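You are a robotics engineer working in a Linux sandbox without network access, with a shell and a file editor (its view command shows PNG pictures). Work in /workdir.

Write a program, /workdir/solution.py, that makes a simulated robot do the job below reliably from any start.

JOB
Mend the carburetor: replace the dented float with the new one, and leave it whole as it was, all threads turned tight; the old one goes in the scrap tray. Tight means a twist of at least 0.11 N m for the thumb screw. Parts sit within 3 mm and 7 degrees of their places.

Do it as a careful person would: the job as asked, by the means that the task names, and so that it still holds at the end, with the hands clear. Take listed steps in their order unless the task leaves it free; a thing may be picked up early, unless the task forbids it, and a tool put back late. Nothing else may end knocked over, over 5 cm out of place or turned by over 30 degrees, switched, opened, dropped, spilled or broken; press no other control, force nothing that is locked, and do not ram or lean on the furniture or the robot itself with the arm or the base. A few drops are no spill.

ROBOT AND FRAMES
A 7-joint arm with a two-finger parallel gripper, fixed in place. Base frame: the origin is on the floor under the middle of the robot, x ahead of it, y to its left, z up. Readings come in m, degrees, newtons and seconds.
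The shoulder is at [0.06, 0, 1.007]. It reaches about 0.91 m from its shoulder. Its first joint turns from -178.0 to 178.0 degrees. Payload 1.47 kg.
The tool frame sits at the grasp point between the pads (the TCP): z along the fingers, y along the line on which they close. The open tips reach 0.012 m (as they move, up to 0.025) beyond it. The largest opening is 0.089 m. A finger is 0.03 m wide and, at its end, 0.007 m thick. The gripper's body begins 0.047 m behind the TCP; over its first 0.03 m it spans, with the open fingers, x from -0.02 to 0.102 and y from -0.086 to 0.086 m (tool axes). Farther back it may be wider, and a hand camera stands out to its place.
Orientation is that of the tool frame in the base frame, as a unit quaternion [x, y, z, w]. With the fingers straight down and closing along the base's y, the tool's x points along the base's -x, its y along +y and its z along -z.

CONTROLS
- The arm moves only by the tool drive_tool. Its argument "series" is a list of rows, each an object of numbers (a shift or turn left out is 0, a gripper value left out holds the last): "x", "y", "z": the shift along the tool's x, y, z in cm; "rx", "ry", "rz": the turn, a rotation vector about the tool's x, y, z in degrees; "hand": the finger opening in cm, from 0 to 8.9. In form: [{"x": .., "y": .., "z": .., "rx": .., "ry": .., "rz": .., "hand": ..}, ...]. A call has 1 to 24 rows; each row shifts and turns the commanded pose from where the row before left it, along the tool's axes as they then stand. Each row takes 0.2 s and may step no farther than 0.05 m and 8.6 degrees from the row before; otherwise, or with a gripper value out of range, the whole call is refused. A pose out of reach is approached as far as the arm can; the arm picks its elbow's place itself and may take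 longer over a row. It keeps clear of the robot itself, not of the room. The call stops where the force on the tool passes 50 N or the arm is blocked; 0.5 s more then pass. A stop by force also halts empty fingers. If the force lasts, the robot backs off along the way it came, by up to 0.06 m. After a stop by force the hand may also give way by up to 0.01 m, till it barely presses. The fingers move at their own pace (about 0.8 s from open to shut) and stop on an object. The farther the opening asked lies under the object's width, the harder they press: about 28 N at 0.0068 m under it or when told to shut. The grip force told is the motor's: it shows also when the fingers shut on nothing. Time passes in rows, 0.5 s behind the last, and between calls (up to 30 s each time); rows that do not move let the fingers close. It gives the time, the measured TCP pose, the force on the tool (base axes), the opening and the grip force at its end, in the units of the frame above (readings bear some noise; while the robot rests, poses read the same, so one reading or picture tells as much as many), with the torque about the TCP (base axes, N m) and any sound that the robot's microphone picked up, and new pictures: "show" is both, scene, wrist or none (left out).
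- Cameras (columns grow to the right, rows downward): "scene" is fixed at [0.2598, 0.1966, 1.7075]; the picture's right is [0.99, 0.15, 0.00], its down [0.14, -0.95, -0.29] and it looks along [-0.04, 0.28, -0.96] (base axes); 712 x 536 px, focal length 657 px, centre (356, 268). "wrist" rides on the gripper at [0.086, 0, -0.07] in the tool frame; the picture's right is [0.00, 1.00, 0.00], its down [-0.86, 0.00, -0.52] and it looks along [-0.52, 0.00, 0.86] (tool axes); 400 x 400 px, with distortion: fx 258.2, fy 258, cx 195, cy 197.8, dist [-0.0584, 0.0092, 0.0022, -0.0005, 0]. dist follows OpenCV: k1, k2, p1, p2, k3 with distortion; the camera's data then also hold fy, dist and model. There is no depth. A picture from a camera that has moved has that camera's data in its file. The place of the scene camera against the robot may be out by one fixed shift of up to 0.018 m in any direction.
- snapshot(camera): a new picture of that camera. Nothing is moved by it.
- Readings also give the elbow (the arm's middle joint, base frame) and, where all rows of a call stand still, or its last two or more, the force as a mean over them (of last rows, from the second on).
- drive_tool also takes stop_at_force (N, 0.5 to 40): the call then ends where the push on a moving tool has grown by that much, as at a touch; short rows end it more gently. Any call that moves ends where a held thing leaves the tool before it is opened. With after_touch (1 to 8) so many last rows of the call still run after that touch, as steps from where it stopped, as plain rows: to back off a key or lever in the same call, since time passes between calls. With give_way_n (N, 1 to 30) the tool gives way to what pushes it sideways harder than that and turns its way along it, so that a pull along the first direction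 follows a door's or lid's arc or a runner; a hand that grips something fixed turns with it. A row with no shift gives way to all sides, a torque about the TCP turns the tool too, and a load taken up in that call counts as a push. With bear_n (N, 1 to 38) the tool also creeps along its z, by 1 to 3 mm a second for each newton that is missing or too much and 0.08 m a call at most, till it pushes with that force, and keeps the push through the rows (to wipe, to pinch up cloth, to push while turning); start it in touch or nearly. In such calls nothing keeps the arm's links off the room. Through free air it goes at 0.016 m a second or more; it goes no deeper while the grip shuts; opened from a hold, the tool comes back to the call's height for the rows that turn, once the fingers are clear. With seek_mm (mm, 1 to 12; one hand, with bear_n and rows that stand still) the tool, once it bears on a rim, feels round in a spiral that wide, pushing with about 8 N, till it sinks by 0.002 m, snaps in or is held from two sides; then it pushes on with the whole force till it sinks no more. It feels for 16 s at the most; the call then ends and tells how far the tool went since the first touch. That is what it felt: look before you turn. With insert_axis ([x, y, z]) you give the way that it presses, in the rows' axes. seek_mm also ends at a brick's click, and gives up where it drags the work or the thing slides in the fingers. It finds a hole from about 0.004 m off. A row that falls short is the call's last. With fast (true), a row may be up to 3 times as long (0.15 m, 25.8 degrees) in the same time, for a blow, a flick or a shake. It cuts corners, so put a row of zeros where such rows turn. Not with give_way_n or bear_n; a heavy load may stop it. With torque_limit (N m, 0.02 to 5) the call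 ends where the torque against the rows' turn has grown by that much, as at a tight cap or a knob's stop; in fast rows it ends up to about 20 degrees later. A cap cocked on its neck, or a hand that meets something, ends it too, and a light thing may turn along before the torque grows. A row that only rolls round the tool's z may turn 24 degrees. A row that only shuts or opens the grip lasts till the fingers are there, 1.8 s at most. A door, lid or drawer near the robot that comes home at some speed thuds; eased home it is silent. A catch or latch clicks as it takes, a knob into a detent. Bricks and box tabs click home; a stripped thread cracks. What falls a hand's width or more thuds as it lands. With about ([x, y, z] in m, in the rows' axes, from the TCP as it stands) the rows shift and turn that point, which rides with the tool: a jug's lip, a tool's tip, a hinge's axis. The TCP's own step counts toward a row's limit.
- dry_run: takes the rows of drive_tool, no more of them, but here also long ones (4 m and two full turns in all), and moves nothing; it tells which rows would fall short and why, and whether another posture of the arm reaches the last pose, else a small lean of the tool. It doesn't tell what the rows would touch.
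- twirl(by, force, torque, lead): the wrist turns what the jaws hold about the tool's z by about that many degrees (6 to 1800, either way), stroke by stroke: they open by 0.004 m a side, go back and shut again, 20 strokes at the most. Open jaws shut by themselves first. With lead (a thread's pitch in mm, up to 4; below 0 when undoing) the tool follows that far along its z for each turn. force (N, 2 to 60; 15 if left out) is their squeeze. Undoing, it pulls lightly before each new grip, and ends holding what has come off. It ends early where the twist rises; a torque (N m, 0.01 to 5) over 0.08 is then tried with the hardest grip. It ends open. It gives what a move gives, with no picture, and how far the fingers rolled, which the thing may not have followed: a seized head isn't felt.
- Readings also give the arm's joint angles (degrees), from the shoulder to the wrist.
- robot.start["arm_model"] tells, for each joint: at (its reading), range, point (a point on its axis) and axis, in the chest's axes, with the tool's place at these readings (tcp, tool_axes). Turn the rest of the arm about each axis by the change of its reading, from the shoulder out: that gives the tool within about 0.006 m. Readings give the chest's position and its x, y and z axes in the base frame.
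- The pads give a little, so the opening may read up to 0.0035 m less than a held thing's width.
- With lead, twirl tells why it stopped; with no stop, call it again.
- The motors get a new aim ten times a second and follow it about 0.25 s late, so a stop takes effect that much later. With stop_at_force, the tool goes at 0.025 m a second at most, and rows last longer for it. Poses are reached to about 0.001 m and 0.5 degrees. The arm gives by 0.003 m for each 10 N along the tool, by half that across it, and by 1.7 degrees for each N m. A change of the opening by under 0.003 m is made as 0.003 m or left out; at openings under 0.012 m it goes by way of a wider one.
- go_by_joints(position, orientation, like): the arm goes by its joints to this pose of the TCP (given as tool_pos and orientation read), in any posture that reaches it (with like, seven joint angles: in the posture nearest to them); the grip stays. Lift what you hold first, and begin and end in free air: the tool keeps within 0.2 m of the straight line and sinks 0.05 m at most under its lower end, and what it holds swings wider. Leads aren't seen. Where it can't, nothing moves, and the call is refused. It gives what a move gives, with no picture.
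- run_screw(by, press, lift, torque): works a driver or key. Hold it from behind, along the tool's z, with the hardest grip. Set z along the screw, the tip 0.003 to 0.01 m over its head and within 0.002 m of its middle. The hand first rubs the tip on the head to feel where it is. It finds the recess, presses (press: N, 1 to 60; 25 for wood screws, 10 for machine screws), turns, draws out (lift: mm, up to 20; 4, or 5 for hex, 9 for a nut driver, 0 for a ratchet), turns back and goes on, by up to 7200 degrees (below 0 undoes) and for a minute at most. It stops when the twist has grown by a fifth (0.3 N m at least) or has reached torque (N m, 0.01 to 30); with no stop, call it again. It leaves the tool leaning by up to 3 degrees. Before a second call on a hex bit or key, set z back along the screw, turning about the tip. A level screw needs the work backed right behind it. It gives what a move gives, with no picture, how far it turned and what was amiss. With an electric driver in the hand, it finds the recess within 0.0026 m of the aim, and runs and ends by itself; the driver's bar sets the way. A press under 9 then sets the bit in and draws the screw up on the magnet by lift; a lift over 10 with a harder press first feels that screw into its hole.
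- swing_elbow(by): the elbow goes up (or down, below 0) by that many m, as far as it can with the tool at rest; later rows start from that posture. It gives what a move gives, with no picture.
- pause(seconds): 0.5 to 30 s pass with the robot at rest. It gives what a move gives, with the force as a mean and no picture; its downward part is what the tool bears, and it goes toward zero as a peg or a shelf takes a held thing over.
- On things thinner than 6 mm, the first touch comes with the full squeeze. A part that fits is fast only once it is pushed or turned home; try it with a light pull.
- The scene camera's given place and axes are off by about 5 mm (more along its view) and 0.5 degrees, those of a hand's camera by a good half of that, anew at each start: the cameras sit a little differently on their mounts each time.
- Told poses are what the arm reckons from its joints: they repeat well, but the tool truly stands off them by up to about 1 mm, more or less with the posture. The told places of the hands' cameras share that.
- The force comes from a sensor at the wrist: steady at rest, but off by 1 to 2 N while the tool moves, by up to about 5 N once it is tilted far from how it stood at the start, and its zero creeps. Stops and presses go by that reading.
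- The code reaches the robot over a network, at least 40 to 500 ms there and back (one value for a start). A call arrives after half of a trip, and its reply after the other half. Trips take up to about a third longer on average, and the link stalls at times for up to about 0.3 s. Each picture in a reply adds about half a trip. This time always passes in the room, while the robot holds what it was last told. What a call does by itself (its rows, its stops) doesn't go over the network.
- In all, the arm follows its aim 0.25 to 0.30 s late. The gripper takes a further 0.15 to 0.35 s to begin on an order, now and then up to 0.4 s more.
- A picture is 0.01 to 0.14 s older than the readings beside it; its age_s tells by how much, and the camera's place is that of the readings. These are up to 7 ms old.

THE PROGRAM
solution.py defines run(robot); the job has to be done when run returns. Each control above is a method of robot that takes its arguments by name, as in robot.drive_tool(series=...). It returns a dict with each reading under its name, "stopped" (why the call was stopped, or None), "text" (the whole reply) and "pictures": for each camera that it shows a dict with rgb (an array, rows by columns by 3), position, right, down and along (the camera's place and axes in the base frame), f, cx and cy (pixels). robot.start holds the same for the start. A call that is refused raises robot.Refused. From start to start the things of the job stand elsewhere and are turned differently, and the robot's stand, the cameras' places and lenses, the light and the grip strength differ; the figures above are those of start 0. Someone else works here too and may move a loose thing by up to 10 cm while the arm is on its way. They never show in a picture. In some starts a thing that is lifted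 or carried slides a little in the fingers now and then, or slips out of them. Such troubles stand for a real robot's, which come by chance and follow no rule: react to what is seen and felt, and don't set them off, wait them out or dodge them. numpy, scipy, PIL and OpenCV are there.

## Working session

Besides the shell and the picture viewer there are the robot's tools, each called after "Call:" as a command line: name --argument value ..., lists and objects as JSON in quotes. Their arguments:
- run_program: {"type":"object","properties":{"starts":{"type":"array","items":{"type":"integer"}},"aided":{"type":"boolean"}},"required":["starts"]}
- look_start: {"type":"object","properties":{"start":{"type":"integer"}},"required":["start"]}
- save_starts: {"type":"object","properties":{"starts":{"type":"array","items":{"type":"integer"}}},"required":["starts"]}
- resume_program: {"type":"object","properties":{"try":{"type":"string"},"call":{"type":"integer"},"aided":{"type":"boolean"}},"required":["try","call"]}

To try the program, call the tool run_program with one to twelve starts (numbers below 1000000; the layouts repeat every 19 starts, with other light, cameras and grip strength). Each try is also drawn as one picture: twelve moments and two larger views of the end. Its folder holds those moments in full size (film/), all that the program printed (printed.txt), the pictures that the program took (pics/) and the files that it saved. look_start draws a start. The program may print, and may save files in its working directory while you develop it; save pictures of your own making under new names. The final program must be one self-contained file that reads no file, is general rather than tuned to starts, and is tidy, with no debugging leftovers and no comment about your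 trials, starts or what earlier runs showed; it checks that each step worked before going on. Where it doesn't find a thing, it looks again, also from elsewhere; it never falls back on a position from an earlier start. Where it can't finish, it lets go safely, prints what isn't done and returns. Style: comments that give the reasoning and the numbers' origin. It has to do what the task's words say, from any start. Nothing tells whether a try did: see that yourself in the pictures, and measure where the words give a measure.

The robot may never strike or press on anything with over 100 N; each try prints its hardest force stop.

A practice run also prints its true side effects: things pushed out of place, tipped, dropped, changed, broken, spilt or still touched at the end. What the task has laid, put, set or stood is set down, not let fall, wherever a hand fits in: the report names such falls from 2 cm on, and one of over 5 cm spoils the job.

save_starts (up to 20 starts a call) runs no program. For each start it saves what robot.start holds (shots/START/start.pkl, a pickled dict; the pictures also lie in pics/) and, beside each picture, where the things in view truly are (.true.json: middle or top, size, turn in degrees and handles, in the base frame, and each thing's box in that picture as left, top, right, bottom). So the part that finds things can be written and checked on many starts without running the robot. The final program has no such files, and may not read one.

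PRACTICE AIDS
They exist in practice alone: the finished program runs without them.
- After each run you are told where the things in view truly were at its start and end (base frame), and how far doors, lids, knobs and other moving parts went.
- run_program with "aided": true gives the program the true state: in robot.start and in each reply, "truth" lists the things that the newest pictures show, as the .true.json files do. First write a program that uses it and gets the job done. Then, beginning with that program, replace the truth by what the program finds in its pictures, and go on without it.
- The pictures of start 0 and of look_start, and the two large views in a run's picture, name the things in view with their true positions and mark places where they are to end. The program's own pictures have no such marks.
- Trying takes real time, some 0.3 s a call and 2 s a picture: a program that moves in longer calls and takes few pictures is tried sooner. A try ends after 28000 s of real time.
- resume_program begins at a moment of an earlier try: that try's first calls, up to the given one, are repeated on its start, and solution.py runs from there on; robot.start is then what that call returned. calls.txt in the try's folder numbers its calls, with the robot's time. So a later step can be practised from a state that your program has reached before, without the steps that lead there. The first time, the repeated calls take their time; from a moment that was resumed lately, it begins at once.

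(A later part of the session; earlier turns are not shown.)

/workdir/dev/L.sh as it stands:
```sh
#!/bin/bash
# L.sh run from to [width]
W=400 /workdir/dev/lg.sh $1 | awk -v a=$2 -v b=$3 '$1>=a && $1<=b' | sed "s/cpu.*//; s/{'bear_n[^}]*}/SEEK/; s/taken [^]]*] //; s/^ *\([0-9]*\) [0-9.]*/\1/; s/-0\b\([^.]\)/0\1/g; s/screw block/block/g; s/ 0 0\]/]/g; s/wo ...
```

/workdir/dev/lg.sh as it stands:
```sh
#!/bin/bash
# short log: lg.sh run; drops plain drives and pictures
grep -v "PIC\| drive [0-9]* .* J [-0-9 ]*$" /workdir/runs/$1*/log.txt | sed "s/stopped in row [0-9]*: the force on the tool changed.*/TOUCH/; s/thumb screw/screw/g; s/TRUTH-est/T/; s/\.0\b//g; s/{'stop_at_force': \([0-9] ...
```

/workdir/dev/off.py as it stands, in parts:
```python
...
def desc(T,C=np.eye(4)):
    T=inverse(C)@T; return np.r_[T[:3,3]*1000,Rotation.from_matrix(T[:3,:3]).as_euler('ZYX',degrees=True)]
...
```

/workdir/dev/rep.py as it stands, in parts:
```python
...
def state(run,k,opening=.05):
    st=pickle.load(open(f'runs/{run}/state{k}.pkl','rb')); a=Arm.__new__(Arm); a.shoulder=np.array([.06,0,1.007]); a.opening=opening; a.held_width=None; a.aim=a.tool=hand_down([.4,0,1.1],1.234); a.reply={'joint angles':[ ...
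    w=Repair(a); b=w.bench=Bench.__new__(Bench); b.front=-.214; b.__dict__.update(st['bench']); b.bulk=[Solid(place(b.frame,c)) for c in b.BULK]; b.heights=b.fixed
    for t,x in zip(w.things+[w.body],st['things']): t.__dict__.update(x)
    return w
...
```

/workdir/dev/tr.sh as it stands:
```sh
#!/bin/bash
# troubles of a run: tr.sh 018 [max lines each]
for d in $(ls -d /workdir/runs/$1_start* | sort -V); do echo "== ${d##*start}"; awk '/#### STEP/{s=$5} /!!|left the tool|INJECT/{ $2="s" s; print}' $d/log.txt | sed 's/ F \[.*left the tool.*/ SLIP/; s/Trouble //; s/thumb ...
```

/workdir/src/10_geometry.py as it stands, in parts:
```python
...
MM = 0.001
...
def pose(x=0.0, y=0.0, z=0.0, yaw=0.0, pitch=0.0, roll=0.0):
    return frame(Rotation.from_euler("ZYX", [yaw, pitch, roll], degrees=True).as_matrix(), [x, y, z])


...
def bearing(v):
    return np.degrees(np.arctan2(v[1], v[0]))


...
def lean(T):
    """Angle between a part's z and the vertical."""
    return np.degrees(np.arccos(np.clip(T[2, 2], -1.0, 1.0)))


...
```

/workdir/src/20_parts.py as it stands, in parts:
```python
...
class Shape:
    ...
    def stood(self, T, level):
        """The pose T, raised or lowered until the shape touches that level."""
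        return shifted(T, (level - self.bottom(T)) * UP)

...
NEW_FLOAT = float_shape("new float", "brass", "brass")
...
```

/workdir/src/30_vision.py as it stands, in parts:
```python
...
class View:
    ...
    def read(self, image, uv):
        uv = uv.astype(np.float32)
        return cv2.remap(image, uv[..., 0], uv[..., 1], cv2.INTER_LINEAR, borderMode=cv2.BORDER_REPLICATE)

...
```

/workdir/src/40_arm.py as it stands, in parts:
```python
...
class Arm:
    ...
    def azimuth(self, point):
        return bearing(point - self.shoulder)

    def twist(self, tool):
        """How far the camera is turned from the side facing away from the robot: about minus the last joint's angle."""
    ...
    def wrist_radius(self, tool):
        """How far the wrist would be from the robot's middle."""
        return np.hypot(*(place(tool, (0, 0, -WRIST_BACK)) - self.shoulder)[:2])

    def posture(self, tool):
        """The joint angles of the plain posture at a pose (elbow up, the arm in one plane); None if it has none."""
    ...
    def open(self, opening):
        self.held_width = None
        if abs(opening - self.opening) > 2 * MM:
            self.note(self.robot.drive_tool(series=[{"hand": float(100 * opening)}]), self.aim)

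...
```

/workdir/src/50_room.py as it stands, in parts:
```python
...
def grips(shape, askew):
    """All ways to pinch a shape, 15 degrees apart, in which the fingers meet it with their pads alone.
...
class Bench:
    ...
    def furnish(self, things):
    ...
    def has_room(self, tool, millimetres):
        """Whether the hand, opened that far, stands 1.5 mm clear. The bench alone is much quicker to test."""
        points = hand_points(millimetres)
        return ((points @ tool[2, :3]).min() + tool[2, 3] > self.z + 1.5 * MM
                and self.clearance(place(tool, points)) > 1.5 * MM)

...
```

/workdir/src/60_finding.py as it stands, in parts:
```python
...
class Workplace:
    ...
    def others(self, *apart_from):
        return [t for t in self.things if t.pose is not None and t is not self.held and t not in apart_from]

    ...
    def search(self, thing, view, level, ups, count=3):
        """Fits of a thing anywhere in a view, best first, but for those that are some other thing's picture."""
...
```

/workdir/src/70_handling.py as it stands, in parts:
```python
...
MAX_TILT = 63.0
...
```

Call:
run_program --starts '[51,52,53,54,55,56,57,58,59,60,61,62]' --aided true

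```text
start 51: the program ran to its end; ended at 1407 s after 414 calls; force stops 0; side effects: none; picture: runs/024_start51/film.png
truly, at the start (base frame, m): new float middle [0.481, 0.166, 0.73], turned -80.0 degrees; air horn middle [0.379, 0.351, 0.854], turned -45.0 degrees; thumb screw middle [0.315, 0.358, 0.843], turned -45.0 degrees; thumb screw middle [0.386, 0.287, 0.843], turned -45.0 degrees; scrap top [0.317, 0.52, 0.724], turned -57.0 degrees; scrap tray middle [0.317, 0.52, 0.734], turned -57.0 degrees
truly, at the end (base frame, m): air horn middle [0.379, 0.351, 0.854], turned -45.0 degrees; thumb screw middle [0.315, 0.358, 0.843], turned -67.0 degrees; thumb screw middle [0.386, 0.287, 0.843], turned -176.0 degrees; dented float middle [0.321, 0.526, 0.734], turned -41.0 degrees; scrap top [0.317, 0.52, 0.724], turned -57.0 degrees; scrap tray middle [0.317, 0.52, 0.734], turned -57.0 degrees; leaflet middle [0.549, 0.657, 0.853], turned -43.0 degrees; screw block middle [0.567, 0.296, 0.729], turned -45.0 degrees

start 52: the program ran to its end; ended at 1359 s after 419 calls; force stops 0; side effects: none; picture: runs/024_start52/film.png
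truly, at the start (base frame, m): new float middle [0.225, 0.429, 0.73], turned 41.0 degrees; air horn middle [0.379, 0.351, 0.854], turned -45.0 degrees; thumb screw middle [0.315, 0.358, 0.843], turned -45.0 degrees; thumb screw middle [0.386, 0.287, 0.843], turned -45.0 degrees; scrap top [0.257, 0.574, 0.724], turned -72.0 degrees; scrap tray middle [0.257, 0.574, 0.734], turned -72.0 degrees
truly, at the end (base frame, m): air horn middle [0.379, 0.351, 0.854], turned -45.0 degrees; thumb screw middle [0.315, 0.358, 0.843], turned -85.0 degrees; thumb screw middle [0.386, 0.287, 0.843], turned -152.0 degrees; dented float middle [0.26, 0.58, 0.734], turned -27.0 degrees; scrap top [0.257, 0.574, 0.724], turned -72.0 degrees; scrap tray middle [0.257, 0.574, 0.734], turned -72.0 degrees; leaflet middle [0.541, 0.594, 0.853], turned -38.0 degrees

start 53: the program ran to its end; ended at 1281 s after 420 calls; force stops 0; side effects: none; picture: runs/024_start53/film.png
truly, at the start (base frame, m): new float middle [0.318, -0.27, 0.73], turned 92.0 degrees; air horn middle [0.466, -0.12, 0.854], turned -90.0 degrees; thumb screw middle [0.426, -0.07, 0.843], turned -90.0 degrees; thumb screw middle [0.426, -0.17, 0.843], turned -90.0 degrees; scrap top [0.517, 0.057, 0.724], turned -82.0 degrees; scrap tray middle [0.517, 0.057, 0.734], turned -82.0 degrees; screw block middle [0.56, -0.29, 0.729], turned -90.0 degrees; leaflet middle [0.756, -0.132, 0.853], turned -83.0 degrees
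truly, at the end (base frame, m): air horn middle [0.466, -0.12, 0.854], turned -90.0 degrees; thumb screw middle [0.426, -0.07, 0.843], turned -135.0 degrees; thumb screw middle [0.426, -0.17, 0.843], turned -97.0 degrees; dented float middle [0.525, 0.06, 0.734], turned -81.0 degrees; scrap top [0.517, 0.057, 0.724], turned -82.0 degrees; scrap tray middle [0.517, 0.057, 0.734], turned -82.0 degrees; leaflet middle [0.756, -0.132, 0.853], turned -83.0 degrees; screw block middle [0.56, -0.29, 0.729], turned -90.0 degrees

start 54: the program ran to its end; ended at 1464 s after 425 calls; force stops 0; side effects: none; picture: runs/024_start54/film.png
truly, at the start (base frame, m): new float middle [0.428, -0.059, 0.73], turned 38.0 degrees; air horn middle [0.466, 0.08, 0.854], turned -90.0 degrees; thumb screw middle [0.426, 0.13, 0.843], turned -90.0 degrees; thumb screw middle [0.426, 0.03, 0.843], turned -90.0 degrees; scrap top [0.523, 0.29, 0.724], turned -63.0 degrees
truly, at the end (base frame, m): air horn middle [0.466, 0.08, 0.854], turned -90.0 degrees; thumb screw middle [0.426, 0.13, 0.843], turned 163.0 degrees; thumb screw middle [0.426, 0.03, 0.843], turned -3.0 degrees; dented float middle [0.528, 0.296, 0.734], turned -62.0 degrees; scrap top [0.523, 0.29, 0.724], turned -63.0 degrees; scrap tray middle [0.523, 0.29, 0.734], turned -63.0 degrees; leaflet middle [0.8, 0.144, 0.853], turned -97.0 degrees; screw block middle [0.56, -0.088, 0.729], turned -89.0 degrees

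start 55: the program ran to its end; ended at 1385 s after 453 calls; force stops 0; side effects: none; picture: runs/024_start55/film.png
truly, at the start (base frame, m): new float middle [0.335, 0.532, 0.73], turned -119.0 degrees; air horn middle [0.344, 0.386, 0.854], turned -45.0 degrees; thumb screw middle [0.28, 0.393, 0.843], turned -45.0 degrees; thumb screw middle [0.351, 0.322, 0.843], turned -45.0 degrees; scrap top [0.196, 0.573, 0.724], turned -28.0 degrees; scrap tray middle [0.196, 0.573, 0.734], turned -28.0 degrees
truly, at the end (base frame, m): air horn middle [0.344, 0.386, 0.854], turned -45.0 degrees; thumb screw middle [0.28, 0.393, 0.843], turned -154.0 degrees; thumb screw middle [0.351, 0.322, 0.843], turned -165.0 degrees; dented float middle [0.196, 0.579, 0.734], turned -12.0 degrees; scrap top [0.196, 0.573, 0.724], turned -28.0 degrees; scrap tray middle [0.196, 0.573, 0.734], turned -28.0 degrees; leaflet middle [0.507, 0.654, 0.853], turned -32.0 degrees

start 56: the program ran to its end; ended at 1439 s after 436 calls; force stops 0; side effects: none; picture: runs/024_start56/film.png
truly, at the start (base frame, m): new float middle [0.45, 0.331, 0.73], turned -136.0 degrees; air horn middle [0.344, 0.457, 0.854], turned -45.0 degrees; thumb screw middle [0.28, 0.464, 0.843], turned -45.0 degrees; thumb screw middle [0.351, 0.393, 0.843], turned -45.0 degrees; scrap top [0.192, 0.588, 0.724], turned -158.0 degrees; screw block middle [0.53, 0.403, 0.729], turned -45.0 degrees; coil lead middle [0.648, 0.189, 0.816]
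truly, at the end (base frame, m): air horn middle [0.344, 0.457, 0.854], turned -45.0 degrees; thumb screw middle [0.28, 0.464, 0.843], turned -146.0 degrees; thumb screw middle [0.351, 0.393, 0.843], turned -115.0 degrees; dented float middle [0.192, 0.595, 0.734], turned -23.0 degrees; scrap top [0.192, 0.588, 0.724], turned -158.0 degrees; scrap tray middle [0.192, 0.588, 0.734], turned -158.0 degrees; leaflet middle [0.477, 0.749, 0.853], turned -60.0 degrees; screw block middle [0.53, 0.403, 0.729], turned -45.0 degrees

start 57: the program ran to its end; ended at 1532 s after 456 calls; force stops 0; side effects: none; picture: runs/024_start57/film.png
truly, at the start (base frame, m): new float middle [0.473, 0.334, 0.73], turned 129.0 degrees; air horn middle [0.344, 0.457, 0.854], turned -45.0 degrees; thumb screw middle [0.28, 0.464, 0.843], turned -45.0 degrees; thumb screw middle [0.351, 0.393, 0.843], turned -45.0 degrees; scrap top [0.251, 0.643, 0.724], turned -64.0 degrees; lead boot middle [0.687, 0.136, 0.865], turned -45.0 degrees; coil lead middle [0.648, 0.189, 0.816]
truly, at the end (base frame, m): air horn middle [0.343, 0.457, 0.854], turned -45.0 degrees; thumb screw middle [0.28, 0.464, 0.843], turned -153.0 degrees; thumb screw middle [0.351, 0.393, 0.843], turned -123.0 degrees; dented float middle [0.254, 0.652, 0.734], turned -18.0 degrees; scrap top [0.251, 0.643, 0.724], turned -64.0 degrees; scrap tray middle [0.251, 0.643, 0.734], turned -64.0 degrees; leaflet middle [0.572, 0.662, 0.853], turned -54.0 degrees; screw block middle [0.53, 0.403, 0.729], turned -45.0 degrees

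start 58: the program ran to its end; ended at 1311 s after 449 calls; force stops 0; side effects: none; picture: runs/024_start58/film.png
truly, at the start (base frame, m): new float middle [0.496, -0.225, 0.73], turned 178.0 degrees; air horn middle [0.466, -0.07, 0.854], turned -90.0 degrees; thumb screw middle [0.426, -0.02, 0.843], turned -90.0 degrees; thumb screw middle [0.426, -0.12, 0.843], turned -90.0 degrees; scrap top [0.563, 0.122, 0.724], turned -90.0 degrees
truly, at the end (base frame, m): air horn middle [0.466, -0.07, 0.854], turned -90.0 degrees; thumb screw middle [0.426, -0.02, 0.843], turned -147.0 degrees; thumb screw middle [0.426, -0.12, 0.843], turned -119.0 degrees; dented float middle [0.57, 0.123, 0.734], turned -90.0 degrees; scrap top [0.563, 0.122, 0.724], turned -90.0 degrees; scrap tray middle [0.563, 0.122, 0.734], turned -90.0 degrees; leaflet middle [0.765, -0.072, 0.853], turned -87.0 degrees; screw block middle [0.558, -0.238, 0.729], turned -87.0 degrees

start 59: the program ran to its end; ended at 1145 s after 334 calls; force stops 0; side effects: none; picture: runs/024_start59/film.png
truly, at the start (base frame, m): new float middle [0.285, 0.305, 0.73], turned 0.0 degrees; air horn middle [0.308, 0.421, 0.854], turned -45.0 degrees; thumb screw middle [0.245, 0.429, 0.843], turned -45.0 degrees; thumb screw middle [0.315, 0.358, 0.843], turned -45.0 degrees; scrap top [0.125, 0.586, 0.724], turned -21.0 degrees; scrap tray middle [0.125, 0.586, 0.734], turned -21.0 degrees
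truly, at the end (base frame, m): new float middle [0.285, 0.305, 0.73], turned 0.0 degrees; bowl baffle middle [0.287, 0.627, 0.731], turned -45.0 degrees; air horn middle [0.429, 0.259, 0.739], turned -45.0 degrees; thumb screw middle [0.482, 0.384, 0.74], turned -157.0 degrees; thumb screw middle [0.514, 0.353, 0.74], turned -122.0 degrees; dented float middle [0.125, 0.594, 0.734], turned -5.0 degrees; scrap top [0.125, 0.586, 0.724], turned -21.0 degrees; screw block middle [0.498, 0.368, 0.729], turned -43.0 degrees; scrap tray middle [0.125, 0.586, 0.734], turned -21.0 degrees
Stopped: there is no way to take the new float. Not done: fit the new float; put the baffle back; put the air horn back; tighten the first screw; tighten the second screw; see that the dented float is still in the tray.

start 60: the program ran to its end; ended at 1580 s after 483 calls; force stops 0; side effects: none; picture: runs/024_start60/film.png
truly, at the start (base frame, m): new float middle [0.521, 0.211, 0.73], turned 131.0 degrees; air horn middle [0.379, 0.351, 0.854], turned -45.0 degrees; thumb screw middle [0.315, 0.358, 0.843], turned -45.0 degrees; thumb screw middle [0.386, 0.287, 0.843], turned -45.0 degrees; scrap top [0.293, 0.523, 0.724], turned -36.0 degrees; scrap tray middle [0.293, 0.523, 0.734], turned -36.0 degrees
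truly, at the end (base frame, m): air horn middle [0.379, 0.351, 0.854], turned -45.0 degrees; thumb screw middle [0.315, 0.358, 0.843], turned -65.0 degrees; thumb screw middle [0.386, 0.287, 0.843], turned -136.0 degrees; dented float middle [0.295, 0.531, 0.734], turned -21.0 degrees; scrap top [0.293, 0.523, 0.724], turned -36.0 degrees; scrap tray middle [0.293, 0.523, 0.734], turned -36.0 degrees; leaflet middle [0.572, 0.596, 0.853], turned -39.0 degrees; screw block middle [0.567, 0.298, 0.729], turned -49.0 degrees

start 61: the program ran to its end; ended at 1643 s after 572 calls; force stops 0; side effects: none; picture: runs/024_start61/film.png
truly, at the start (base frame, m): new float middle [0.395, -0.26, 0.73], turned 132.0 degrees; air horn middle [0.466, -0.07, 0.854], turned -90.0 degrees; thumb screw middle [0.426, -0.02, 0.843], turned -90.0 degrees; thumb screw middle [0.426, -0.12, 0.843], turned -90.0 degrees; scrap top [0.454, 0.178, 0.724], turned -71.0 degrees
truly, at the end (base frame, m): air horn middle [0.466, -0.07, 0.854], turned -90.0 degrees; thumb screw middle [0.426, -0.02, 0.843], turned -151.0 degrees; thumb screw middle [0.426, -0.12, 0.843], turned -126.0 degrees; dented float middle [0.461, 0.182, 0.734], turned -71.0 degrees; scrap top [0.454, 0.178, 0.724], turned -71.0 degrees; scrap tray middle [0.454, 0.178, 0.734], turned -71.0 degrees

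start 62: the program ran to its end; ended at 523 s after 177 calls; force stops 0; side effects: none; picture: runs/024_start62/film.png
truly, at the start (base frame, m): new float middle [0.489, -0.075, 0.73], turned 178.0 degrees; air horn middle [0.466, 0.08, 0.854], turned -90.0 degrees; thumb screw middle [0.426, 0.13, 0.843], turned -90.0 degrees; thumb screw middle [0.426, 0.03, 0.843], turned -90.0 degrees; scrap top [0.551, 0.251, 0.724], turned -95.0 degrees; scrap tray middle [0.551, 0.251, 0.734], turned -95.0 degrees
truly, at the end (base frame, m): new float middle [0.489, -0.075, 0.73], turned 178.0 degrees; air horn middle [0.466, 0.08, 0.854], turned -90.0 degrees; thumb screw middle [0.426, 0.13, 0.843], turned -90.0 degrees; scrap top [0.551, 0.251, 0.724], turned -95.0 degrees; leaflet middle [0.781, 0.195, 0.853], turned -89.0 degrees; scrap tray middle [0.551, 0.251, 0.734], turned -95.0 degrees
Stopped: the thumb screw was not found. Not done: take out the first screw; take out the second screw; lift off the air horn; lift out the baffle; put the dented float in the tray; fit the new float; put the baffle back; put the air horn back; tighten the first screw; tighten the second screw; see that the dented float is still in the tray.
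```

```bash
cd /workdir && dev/tr.sh 024 6 | tr '\n' ' ' | sed 's/== /\n== /g' | cut -c1-420; echo; grep -c "go_by" runs/024_start*/log.txt | sed 's/.*start//; s/.log.txt//' | tr '\n' ' '; grep -h REFUSED runs/024_start*/log.txt | cut -c1-170 | head -5; echo; dev/L.sh 024_start62 40 75 170 | grep -v "PIC\|twirl" | head -24; dev/L.sh 024_start59 240 275 170 | grep -v "PIC\|twirl\|search" | head
```

```text
== 51 
== 52 
== 53 
== 54 
== 55 
== 56   286 s6 !! pick new float the new float is not where it was  
== 57   242 s6 !! pick new float the new float is not where it was  
== 58   125 s3 drive 11 [251.4 -68.5 59.2 | -0.0 0.1 179.9] SLIP    333 s8 !! put Seat OutOfReach the arm fell short  
== 59   246 s6 !! plan new float Seat OutOfReach there is no way to take the new float x8 
== 60   257 s6 drive 14 [56.0 -59.0 37.3 | 118.8 -0.1 179.8] SLIP    373 s8 !! put Seat OutOfReach the arm fell short  
== 61   392 s10 drive 7 [131.6 -37.8 61.2 | 77.1 -0.1 179.9] SLIP  
== 62   56 s1 drive 19 [192.1 94.9 -19.9 | 75.0 -0.1 -180.0] SLIP    113 s1 !! locate screw Lost the screw was not found x2 

51:2 52:3 53:5 54:6 55:5 56:3 57:5 58:5 59:6 60:5 61:14 62:4  488 1356.2     REFUSED go_by_joints it found no way there; nothing moved

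41 = confirm screw True [50 -40 18 | 120] d [ 0.1 -0. -0. ] 0.9 sup 0.86 seen 0.86 col 0.95 T [ 0.9 0.1 -0.4] yaw 0 tilt 0
44 = confirm screw True [50.1 -40 18 | 120] d [ 0.2 -0.1 -0. ] 5.4 sup 0.86 seen 0.77 col 0.93 T [ 0.8 0.1 -0.4] yaw 0 tilt 0
45 > unscrew screw
51 > put Seat
53 go_by 0 [50.4 -39.4 109.6 | -68.7 -1.4 179.7] F [0.5, 0.1, -0.6] w 0.02 J 6 -17 -1 138 0 60 164 
56 drive 19 [192.1 94.9 -19.9 | 75 -0.1 -180] F [0.5, 0.1, -0.4] w 0 J -6 20 -7 118 3 42 0 the held thing left the tool; 
56 !! put Seat Trouble it slipped out of the fingers
57 > locate screw
60 = search screw [171.2 31.1 -97.4 | 89.6 -90 160.6]0.06 [167.5 35.5 -97.4 | 89.6 -90 82.2]0.04 
63 = search screw [289.1 306.7 -105.2 | 89.8 -90 69.8]1.00 [289.3 306.8 -105.2 | 89.7 -90 70.9]1.00 
63 = search screw [259.4 248 -0.2 | 89.7 -90 63]0.32 [259.2 247.2 -0.2 | 89.7 -90 80.8]0.29 
66 = search screw [289.2 306.7 -105.2 | 89.7 -90 69.6]0.96 [289.2 306.6 -105.2 | 89.7 -90 70]0.96 
67 dry (row 3: the arm is stretched; short by 0.015 m and 34 degrees; no clear posture reaches the last pose from here; it does 
68 dry (row 3: the arm is stretched; short by 0.014 m and 40 degrees; no clear posture reaches the last pose from here; it does 
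69 dry (row 2: the arm is stretched; short by 0.002 m and 4 degrees; no clear posture reaches the last pose from here; it doe
70 dry (row 2: the arm is stretched; short by 0.01 m and 10 degrees; no clear posture reaches the last pose from here)
71 dry (row 2: the arm is stretched; short by 0.005 m and 3 degrees; no clear posture reaches the last pose from here)
72 dry (row 2: the arm is stretched; short by 0.011 m and 7 degrees; no clear posture reaches the last pose from here)
73 dry (row 3: the arm is stretched; short by 0.038 m and 42 degrees; no clear posture reaches the last pose from here; it does 
74 dry (row 2: the arm is stretched; short by 0.067 m and 19 degrees; no clear posture reaches the last pose from here)
242 go_by 0 [35.2 -96.3 83.3 | 173.8 -5.1 179.9] F [-0.5, -0.7, 0.2] w 0.054 J 55 -14 1 140 6 52 -77 
246 = refine new float [70.8 -103.8 -104.7 | 45] sup 0.76 seen 1.00 col 0.91 T [ 0.2 0.6 -0.3] yaw 45 tilt 0 
246 = recognise new float [70.8 -103.8 -104.7 | 45] 0.76 
246 !! plan new float Seat OutOfReach there is no way to take the new float
246 > locate new float
257 = refine new float [71 -103.8 -104.7 | 44.7] sup 0.80 seen 1.00 col 0.94 T [-0. 0.5 -0.3] yaw 45 tilt 0 
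257 = recognise new float [71 -103.8 -104.7 | 44.7] 0.80 
257 !! plan new float Seat OutOfReach there is no way to take the new float
257 > locate new float
263 go_by 0 [70 -124.3 8.2 | 98.5 -24.9 -179.9] F [-0.3, -0.2, 0.3] w 0.054 J 50 -20 7 171 13 3 -9 
```

```bash
cd /workdir && for x in 58:333 60:373; do grep -v PIC runs/024_start${x%:*}/log.txt | awk -v n=${x#*:} '$1>=n-5 && $1<=n+3' | sed 's/  */ /g; s/F \[[^]]*\] w//' | cut -c1-250; echo; done; cat > dev/t23.py <<'P'
import sys; sys.argv=['x']; exec(open('dev/rep.py').read())
from collections import Counter
w=state('024_start59',6); C=w.bench.frame; t=w.new_float; t.pose=NEW_FLOAT.stood(C@pose(.071,-.104,0,yaw=45),w.bench.z); w.bench.furnish(w.others(t))
print([ (o.shape.name,desc(o.pose,C).round()[:4].tolist()) for o in w.others(t)], w.arm.azimuth(C[:3,3])-bearing(C[:3,0]), np.hypot(*(C[:3,3]-w.arm.shoulder)[:2]))
c=Counter()
for g in grips(NEW_FLOAT,askew=False):
    tool=t.pose@g.tool
    if 180-lean(tool)<MAX_TILT and w.bench.has_room(tool,int(g.width/MM)+5): c[round(g.width*1000),round(w.arm.twist(tool)),round(float(w.arm.wrist_radius(tool)),2),round(180-lean(tool)),tuple(w.arm.posture(tool)[3:].round().tolist())]+=1
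print(c)
P
python3 dev/t23.py
```

```text
 328 847.0 drive 1 {'stop_at_force': 8} [0.9 31.0 52.0 | -0.3 -0.3 179.8]  0.048 J -38 1 28 130 -1 49 82 
 329 849.2 drive 14 {'stop_at_force': 3} [0.5 31.5 45.2 | -0.1 0.1 -179.9]  0.048 J -38 2 28 131 -1 48 82 stopped in row 8: the force on the tool changed by as much as was asked; the commanded pos {'stopped in row 8': "the force on the tool changed b
 330 850.0 = regard [-0.7 31.0 39.6 | 0.0 0.0 180.0] taken [-0.7 31.0 39.6 | 0.0 0.0 180.0] (0.95 [ 0.6 0.5 -0.8] 0.0) (0.98 [ 0.7 0.5 -0.8] 0.2) TRUTH-est [1.4 0.4 1.1] yaw 0 tilt 0 cpu 0.6
 331 868.4 drive 2 {'bear_n': 8, 'seek_mm': 3.0, 'insert_axis': [0.0014204190236119655, 0.004241251169094883, 0.9999899970491294]} [2.4 32.1 36.6 | -0.7 -1.1 179.4]  0.048 J -34 3 25 131 -3 47 84 {'the tool went since the first touch': [0.0002, -0.00
 331 868.4 = lower Seat True gap -2.6 target [0.1 0.1 -0.1 | -0.0 0.0 0.0] cpu 0.6
 332 870.4 drive 1 [2.3 32.4 37.1 | -0.6 -1.1 179.6]  0.0597 J -34 3 25 130 -3 47 84 
 333 872.6 drive 8 {'stop_at_force': 14} [9.6 30.8 63.9 | -2.9 -1.0 179.5]  0.0597 J -34 0 24 129 -1 52 84 
 333 872.6 !! put Seat OutOfReach the arm fell short
 334 873.4 drive 1 {'stop_at_force': 14} [9.9 30.7 66.1 | -2.9 -1.0 179.5]  0.0597 J -34 0 24 128 -1 52 84 
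 335 873.4 = plan air horn Seat grip [0.0 31.0 39.6 | 0.0 0.0 180.0] cost 0.0+4+4 tool [0.1 31.1 39.6 | -0.0 0.0 -180.0] to [0.1 31.1 39.6 | -0.0 0.0 -180.0] open 0.06 -> Seat 
 335 873.4 > pick air horn

 368 1084.2 drive 1 {'stop_at_force': 8} [-0.1 31.0 51.9 | -179.8 0.0 -179.9]  0.048 J 41 12 7 116 -2 52 -86 
 369 1086.7 drive 14 {'stop_at_force': 3} [0.4 31.0 44.6 | -179.8 -0.0 -179.7]  0.048 J 41 13 7 116 -2 51 -86 stopped in row 9: the force on the tool changed by as much as was asked; the commanded pos {'stopped in row 9': "the force on the tool chang
 370 1087.8 = regard [0.1 -31.0 39.2 | 180.0 0.0 180.0] taken [0.1 -31.0 39.2 | 180.0 0.0 180.0] (0.89 [ 0.2 0.4 -0.4] 0.0) (0.88 [ 0.2 0.4 -0.4] 0.2) TRUTH-est [-0.2 -0. 1.3] yaw 0 tilt 0 cpu 0.6
 371 1106.1 drive 2 {'bear_n': 8, 'seek_mm': 3.0, 'insert_axis': [0.0007614007775880383, 0.0018485451949315894, 0.9999980015727625]} [0.2 30.5 37.2 | -179.8 0.1 180.0]  0.048 J 40 13 8 117 -3 50 -86 {'the tool went since the first touch': [-0.0008, -
 371 1106.1 = lower Seat True gap -2.4 target [0.1 0.1 0.4 | 0.1 0.0 0.0] cpu 0.6
 372 1108.3 drive 1 [0.1 30.9 37.5 | -179.9 0.1 179.7]  0.0595 J 40 13 8 117 -3 49 -86 
 373 1110.8 drive 8 {'stop_at_force': 14} [-2.3 25.5 61.5 | -178.9 0.3 -179.9]  0.0595 J 40 10 9 116 -2 54 -86 
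 373 1110.8 !! put Seat OutOfReach the arm fell short
 374 1112.0 drive 2 {'stop_at_force': 14} [-2.4 25.9 66.2 | -178.9 0.3 -179.8]  0.0595 J 40 10 9 116 -2 54 -86 
 375 1112.0 = plan air horn Seat grip [-0.0 31.0 39.6 | 180.0 0.0 180.0] cost 0.0+4+4 tool [0.0 31.1 40.0 | -179.9 -0.0 180.0] to [0.0 31.1 40.0 | -179.9 -0.0 180.0] open 0.06 -> Seat 
 375 1112.0 > pick air horn

[('air horn', [200.0, -30.0, -115.0, 0.0]), ('screw block', [172.0, 97.0, -115.0, -178.0]), ('scrap tray', [-247.0, -13.0, -115.0, -156.0]), ('baffle', [-161.0, 130.0, -103.0, -0.0]), ('dented float', [-247.0, -14.0, -105.0, 40.0]), ('thumb screw', [194.0, 98.0, -85.0, 176.0]), ('thumb screw', [150.0, 97.0, -85.0, 178.0])] 104.61095713656636 0.48915261591188136
Counter({(42, 37, 0.25, 45, (155.0, 116.0, 37.0, -161.0)): 1, (42, 38, 0.25, 45, (156.0, 115.0, 37.0, -161.0)): 1, (42, 38, 0.24, 60, (157.0, 115.0, 58.0, -175.0)): 1, (42, 38, 0.24, 60, (158.0, 114.0, 58.0, -175.0)): 1, (42, -143, 0.28, 30, (150.0, 100.0, 18.0, 45.0)): 1, (42, -143, 0.28, 30, (150.0, 100.0, 19.0, 44.0)): 1, (42, -143, 0.28, 30, (150.0, 99.0, 18.0, 46.0)): 1, (42, -143, 0.32, 15, (149.0, 45.0, 11.0, 106.0)): 1, (42, -143, 0.33, 15, (149.0, 45.0, 11.0, 106.0)): 1, (42, -144, 0.33, 15, (149.0, 44.0, 11.0, 107.0)): 1, (42, -143, 0.32, 15, (150.0, 45.0, 11.0, 105.0)): 1, (42, -142, 0.32, 15, (150.0, 46.0, 11.0, 105.0)): 1, (42, -143, 0.33, 15, (150.0, 45.0, 11.0, 106.0)): 1, (42, -142, 0.32, 15, (150.0, 46.0, 11.0, 104.0)): 1, (42, -144, 0.33, 15, (150.0, 44.0, 11.0, 107.0)): 1})
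```

```bash
cd /workdir && python3 - <<'P'
import glob,re
n=0
for f in sorted(glob.glob('runs/02[134]_start*/log.txt')):
    L=[l for l in open(f) if ' drive ' in l or ' twirl ' in l]
    for i,l in enumerate(L):
        if 'seek_mm' in l and n<9:
            n+=1; print(f[5:16],re.search(r"first touch': (\[[^]]*\])",l).group(1) if 'first touch' in l else '', re.sub(r'.*first touch','',l)[28:150].strip())
            for m in L[i-1:i+4]:
                p=re.search(r'\[([-\d. ]*\|[-\d. ]*)\] F (\[[^]]*\]) w (\S+)',m); print('     ',m.split()[2:4],p.group(1),p.group(2),p.group(3))
P
```

```text
021_start38 [0.0009, -0.0009, -0.0121] ]}
      ['drive', '20'] 148.4 94.1 -54.4 | 135.0 0.0 -180.0 [0.2, 0.2, -0.1] 0.02
      ['drive', '2'] 150.1 95.0 -67.2 | 134.6 -0.1 -179.8 [0.2, 0.0, 0.2] 0.02
      ['drive', '1'] 150.1 95.0 -67.2 | 134.6 -0.1 -179.8 [0.1, 0.0, -0.2] 0.0315
      ['drive', '6'] 149.9 94.8 -45.2 | 134.6 -0.1 -179.8 [0.0, -0.2, -0.1] 0.0315
      ['drive', '3'] 144.0 96.7 -13.9 | 152.8 -0.1 -179.8 [0.0, 0.2, -0.3] 0.0315
021_start38 [0.0009, -0.0017, -0.0002] ]}
      ['drive', '16'] -0.3 -21.7 3.2 | 90.3 -0.0 179.7 [0.0, -0.1, -0.2] 0.042
      ['drive', '2'] 1.5 -22.7 -2.4 | 89.9 0.5 180.0 [0.4, 0.3, 0.0] 0.042
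      ['drive', '1'] 1.4 -22.7 -2.5 | 89.9 0.5 180.0 [-0.4, 0.4, -0.3] 0.0467
      ['drive', '9'] 1.5 -23.0 30.8 | 89.9 0.5 180.0 [-0.2, 0.2, -0.3] 0.0467
      ['drive', '8'] -7.5 -32.5 65.5 | 39.0 -12.0 179.9 [0.1, 0.3, -0.9] 0.0467
021_start38 [-0.0002, -0.0029, 0.0001] ]}
      ['drive', '14'] 0.0 -23.3 28.5 | 90.2 0.3 180.0 [-0.6, 0.2, -0.3] 0.022
      ['drive', '2'] 2.1 -25.7 24.3 | 90.0 -1.4 -180.0 [-0.6, 0.4, 1.0] 0.022
      ['drive', '1'] 2.0 -25.7 24.2 | 90.0 -1.4 -180.0 [-0.6, 0.2, -0.1] 0.034
      ['drive', '6'] 2.1 -26.0 47.9 | 90.0 -1.4 -180.0 [-0.7, 0.1, -0.2] 0.034
      ['drive', '7'] 16.2 -10.7 111.2 | 39.2 -0.1 -179.9 [-0.3, 0.3, -0.4] 0.034
021_start39 [-0.0033, 0.0017, -0.013] }
      ['drive', '20'] 207.4 108.6 -53.7 | 44.2 30.2 179.6 [-0.2, 0.3, 0.1] 0.0195
      ['drive', '2'] 205.8 105.4 -66.8 | 45.2 29.7 -179.7 [-0.1, 0.4, 0.9] 0.0195
      ['drive', '1'] 205.7 105.3 -66.9 | 45.2 29.8 -179.8 [-0.1, 0.2, -0.5] 0.0323
      ['drive', '7'] 206.2 104.6 -41.3 | 45.2 29.7 -179.7 [0.1, 0.0, -0.4] 0.0323
      ['drive', '10'] 196.9 94.2 -14.7 | -2.7 -0.2 -179.9 [0.3, 0.3, -0.2] 0.0323
021_start40 [0.0008, -0.002, -0.0049] }
      ['drive', '16'] -0.2 -29.6 2.9 | 89.7 0.2 179.7 [0.9, -0.3, -0.1] 0.042
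      ['drive', '2'] 1.2 -31.1 -2.8 | 89.5 0.1 -179.7 [1.3, 0.2, -0.4] 0.042
      ['drive', '1'] 1.2 -31.3 -2.8 | 89.5 0.1 -179.7 [1.3, 0.5, -0.1] 0.0468
      ['drive', '9'] 1.6 -31.3 31.9 | 89.5 -0.0 -179.6 [1.1, -0.3, -0.6] 0.0468
      ['drive', '8'] -8.1 -33.5 65.9 | 39.8 -12.2 -179.8 [1.1, 0.0, -0.4] 0.0468
021_start40 [0.0, -0.0029, -0.0042] 
      ['drive', '14'] -0.5 -22.6 30.2 | 89.7 -0.3 -180.0 [0.7, -0.3, -0.1] 0.022
      ['drive', '2'] 1.4 -24.9 25.4 | 89.7 -0.7 179.8 [1.4, 0.3, 0.8] 0.022
      ['drive', '1'] 1.4 -25.0 25.2 | 89.7 -0.7 179.8 [1.0, -0.1, -0.3] 0.034
      ['drive', '6'] 1.4 -24.9 48.7 | 89.7 -0.8 179.9 [1.0, 0.0, -0.3] 0.034
      ['drive', '7'] 16.4 -10.1 112.6 | 39.6 0.4 -179.8 [1.0, -0.1, -0.9] 0.034
021_start40 [-0.0004, -0.0001, -0.0052] 2]}
      ['drive', '15'] 0.5 32.1 46.0 | -180.0 -0.0 -180.0 [0.5, -0.6, -3.5] 0.048
      ['drive', '2'] 1.0 31.3 39.2 | 179.7 0.1 -179.7 [0.5, 0.0, -2.7] 0.048
      ['drive', '1'] 1.0 31.4 39.4 | 179.7 0.1 -179.8 [1.2, -0.1, -0.5] 0.0596
      ['drive', '7'] 0.4 31.6 66.8 | 179.7 0.1 -179.8 [1.2, 0.0, -0.1] 0.0596
      ['drive', '3'] -27.0 5.9 137.7 | 169.4 0.1 179.9 [1.0, -0.3, 0.0] 0.0596
021_start42 [-0.0008, 0.0015, -0.012] }
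      ['drive', '21'] 148.6 93.4 -55.5 | 29.8 0.1 179.9 [0.0, 0.6, 0.5] 0.02
      ['drive', '2'] 147.2 93.1 -67.3 | 29.8 0.0 -179.7 [-0.1, 0.7, 1.0] 0.02
      ['drive', '1'] 147.2 93.1 -67.4 | 29.8 0.0 -179.7 [0.1, 0.6, 0.4] 0.0316
      ['drive', '8'] 147.7 93.2 -36.0 | 29.8 0.0 -179.7 [0.1, 0.5, 0.5] 0.0316
      ['drive', '4'] 154.1 94.2 -15.0 | 1.2 0.3 -180.0 [0.3, 0.5, 0.5] 0.0316
021_start43 [-0.0002, 0.0002, -0.0117] ]}
      ['drive', '20'] 148.3 93.8 -57.8 | 89.7 0.0 180.0 [-0.3, -0.7, 0.5] 0.02
      ['drive', '2'] 148.2 94.1 -69.4 | 89.7 0.3 180.0 [-0.6, -0.8, 1.2] 0.02
      ['drive', '1'] 148.2 94.1 -69.5 | 89.7 0.3 180.0 [0.0, -0.5, 0.6] 0.0326
      ['drive', '7'] 148.9 94.5 -44.8 | 89.7 0.3 180.0 [-0.1, -0.5, 0.5] 0.0326
      ['drive', '8'] 144.6 96.7 -14.5 | 147.3 -0.2 -180.0 [-0.1, -0.4, 0.3] 0.0326
```

```bash
cd /workdir && python3 - <<'P'
import glob,re
import numpy as np
from collections import Counter
c=Counter()
for f in sorted(glob.glob('runs/024_start*/log.txt')):
    step=0; L=[]
    for l in open(f):
        if '#### STEP' in l: step=int(l.split()[4])
        if ' drive ' in l: L.append((step,l))
    for i,(s,l) in enumerate(L):
        if 'seek_mm' in l:
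            c[s]+=1
            P=[np.array(re.search(r'\[([-\d. ]*\|[-\d. ]*)\] F \[([^]]*)\]',m).group(0).replace('|','').replace('F','').replace('[',' ').replace(']',' ').replace(',',' ').split(),float) for _,m in L[i-1:i+3]]
            print(f[14:16],s,'before',P[0][:3],'seek',(P[1]-P[0])[:4].round(1),'F',P[1][6:],'then',(P[3]-P[1])[[0,1,3]].round(1), 't %.0f'%(float(l.split()[1])-float(L[i-1][1].split()[1])))
print(c)
P
grep -h seek_mm runs/024_start58/log.txt | tail -1 | cut -c150-
```

```text
51 9 before [ 50.2 -39.8  47.1] seek [-0.3 -1.  -5.8  0.3] F [-0.4  1.5 -1. ] then [  -0.4   -0.3 -100.1] t 17
51 10 before [-49.5 -40.3  47.2] seek [-1.  -1.  -6.1 -0.5] F [-0.3  1.2 -0.6] then [  -0.7    1.2 -100.9] t 9
54 2 before [148.1  95.7 -57. ] seek [  0.  -2. -12.   0.] F [-0.1  0.1  1.4] then [0.  0.1 0. ] t 5
55 8 before [ 0.3 31.8 43.8] seek [   0.    -0.6   -5.  -359.6] F [ 0.8  1.  -1.7] then [ 0.5 -0.3  0. ] t 8
58 2 before [148.   94.4 -54.9] seek [ -0.9   1.5 -14.2   0. ] F [-0.4 -0.3  0.4] then [0.2 0.3 0. ] t 6
58 7 before [  0.1 -23.7  29.8] seek [ 1.3 -2.1 -4.7  0.2] F [0.1 0.  0.4] then [0.1 0.7 0. ] t 9
58 8 before [ 0.5 31.5 45.2] seek [ 1.9  0.6 -8.6 -0.6] F [3.2 7.6 3.2] then [ 7.2 -1.3 -2.2] t 19
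59 1 before [191.9  94.9 -58.4] seek [  1.8   3.1 -13.6  -1. ] F [-0.5 -0.4  7.4] then [-0.1 -2.1  1. ] t 19
60 1 before [192.   94.2 -58.2] seek [  2.9  -1.7 -12.9   0.6] F [ 0.8 -0.4  7.9] then [-2.2 -1.4 -0.5] t 19
60 2 before [148.8  96.  -57.5] seek [ -0.4   1.  -11.9   0. ] F [-0.1  0.3  0.2] then [-0.1 -0.2  0.1] t 5
60 7 before [ -0.1 -23.8  29.7] seek [-0.1 -0.2 -4.5  0.1] F [1.4 0.5 0.9] then [ 0.2 -0.4  0. ] t 13
60 8 before [ 0.4 31.  44.6] seek [-0.2 -0.5 -7.4  0. ] F [9.2 4.9 1. ] then [-2.5 -5.   0.9] t 19
Counter({2: 3, 8: 3, 7: 2, 1: 2, 9: 1, 10: 1})
6.6 | -0.7 -1.1 179.4] F [3.2, 7.6, 3.2] w 0.048 J -34 3 25 131 -3 47 84  {'the tool went since the first touch': [0.0002, -0.0022, -0.003]}
```

```bash
cd /workdir && cat > solution.py <<'P'
import numpy as np
def run(robot):
    def show(t,o): print(t,np.round(np.array(o['tool_pos'])*1000,1),o['contact_force'],o['clock'],o['stopped']); return o
    o=show('start',robot.pause(seconds=0.5))
    try: o=show('resync',robot.go_by_joints(position=o['tool_pos'],orientation=o['orientation'],like=o['joint angles']))
    except robot.Refused as e: print('refused',e)
    show('open',robot.drive_tool(series=[{'hand':6.0}]))
    show('up',robot.drive_tool(series=[{'z':-0.4}]*8,stop_at_force=14))
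P
sed -n '329,333p' runs/024_start58/calls.txt
```

```text
329 849.2 s drive_tool
330 850.0 s drive_tool
331 868.4 s drive_tool
332 870.4 s drive_tool
333 872.6 s drive_tool
```

Call:
resume_program --try "024_start58" --call 331 --aided true

```text
start 58: the program ran to its end; ended at 874 s after 4 calls; force stops 0; side effects: none; picture: runs/025_start58/film.png
truly, at the start (base frame, m): new float middle [0.496, -0.225, 0.73], turned 178.0 degrees; air horn middle [0.466, -0.07, 0.854], turned -90.0 degrees; thumb screw middle [0.426, -0.02, 0.843], turned -90.0 degrees; thumb screw middle [0.426, -0.12, 0.843], turned -90.0 degrees; scrap top [0.563, 0.122, 0.724], turned -90.0 degrees
truly, at the end (base frame, m): air horn middle [0.466, -0.07, 0.854], turned -90.0 degrees; thumb screw middle [0.558, -0.216, 0.74], turned -150.0 degrees; thumb screw middle [0.559, -0.26, 0.74], turned -124.0 degrees; dented float middle [0.57, 0.123, 0.734], turned -90.0 degrees; scrap top [0.563, 0.122, 0.724], turned -90.0 degrees; screw block middle [0.558, -0.238, 0.729], turned -86.0 degrees; scrap tray middle [0.563, 0.122, 0.734], turned -90.0 degrees; leaflet middle [0.765, -0.072, 0.853], turned -87.0 degrees
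start [497.2 -72.2 871.4] [2.6, 7.8, 2.4] 869.4 None
resync [497.2 -72.1 871.4] [0.5, -0.8, -0.5] 870.2 None
open [497.7 -72.2 871.8] [1.8, -0.6, 0.4] 871.4 None
up [497.7 -71.6 904. ] [-0.1, -0.5, 0.4] 873.6 None
```

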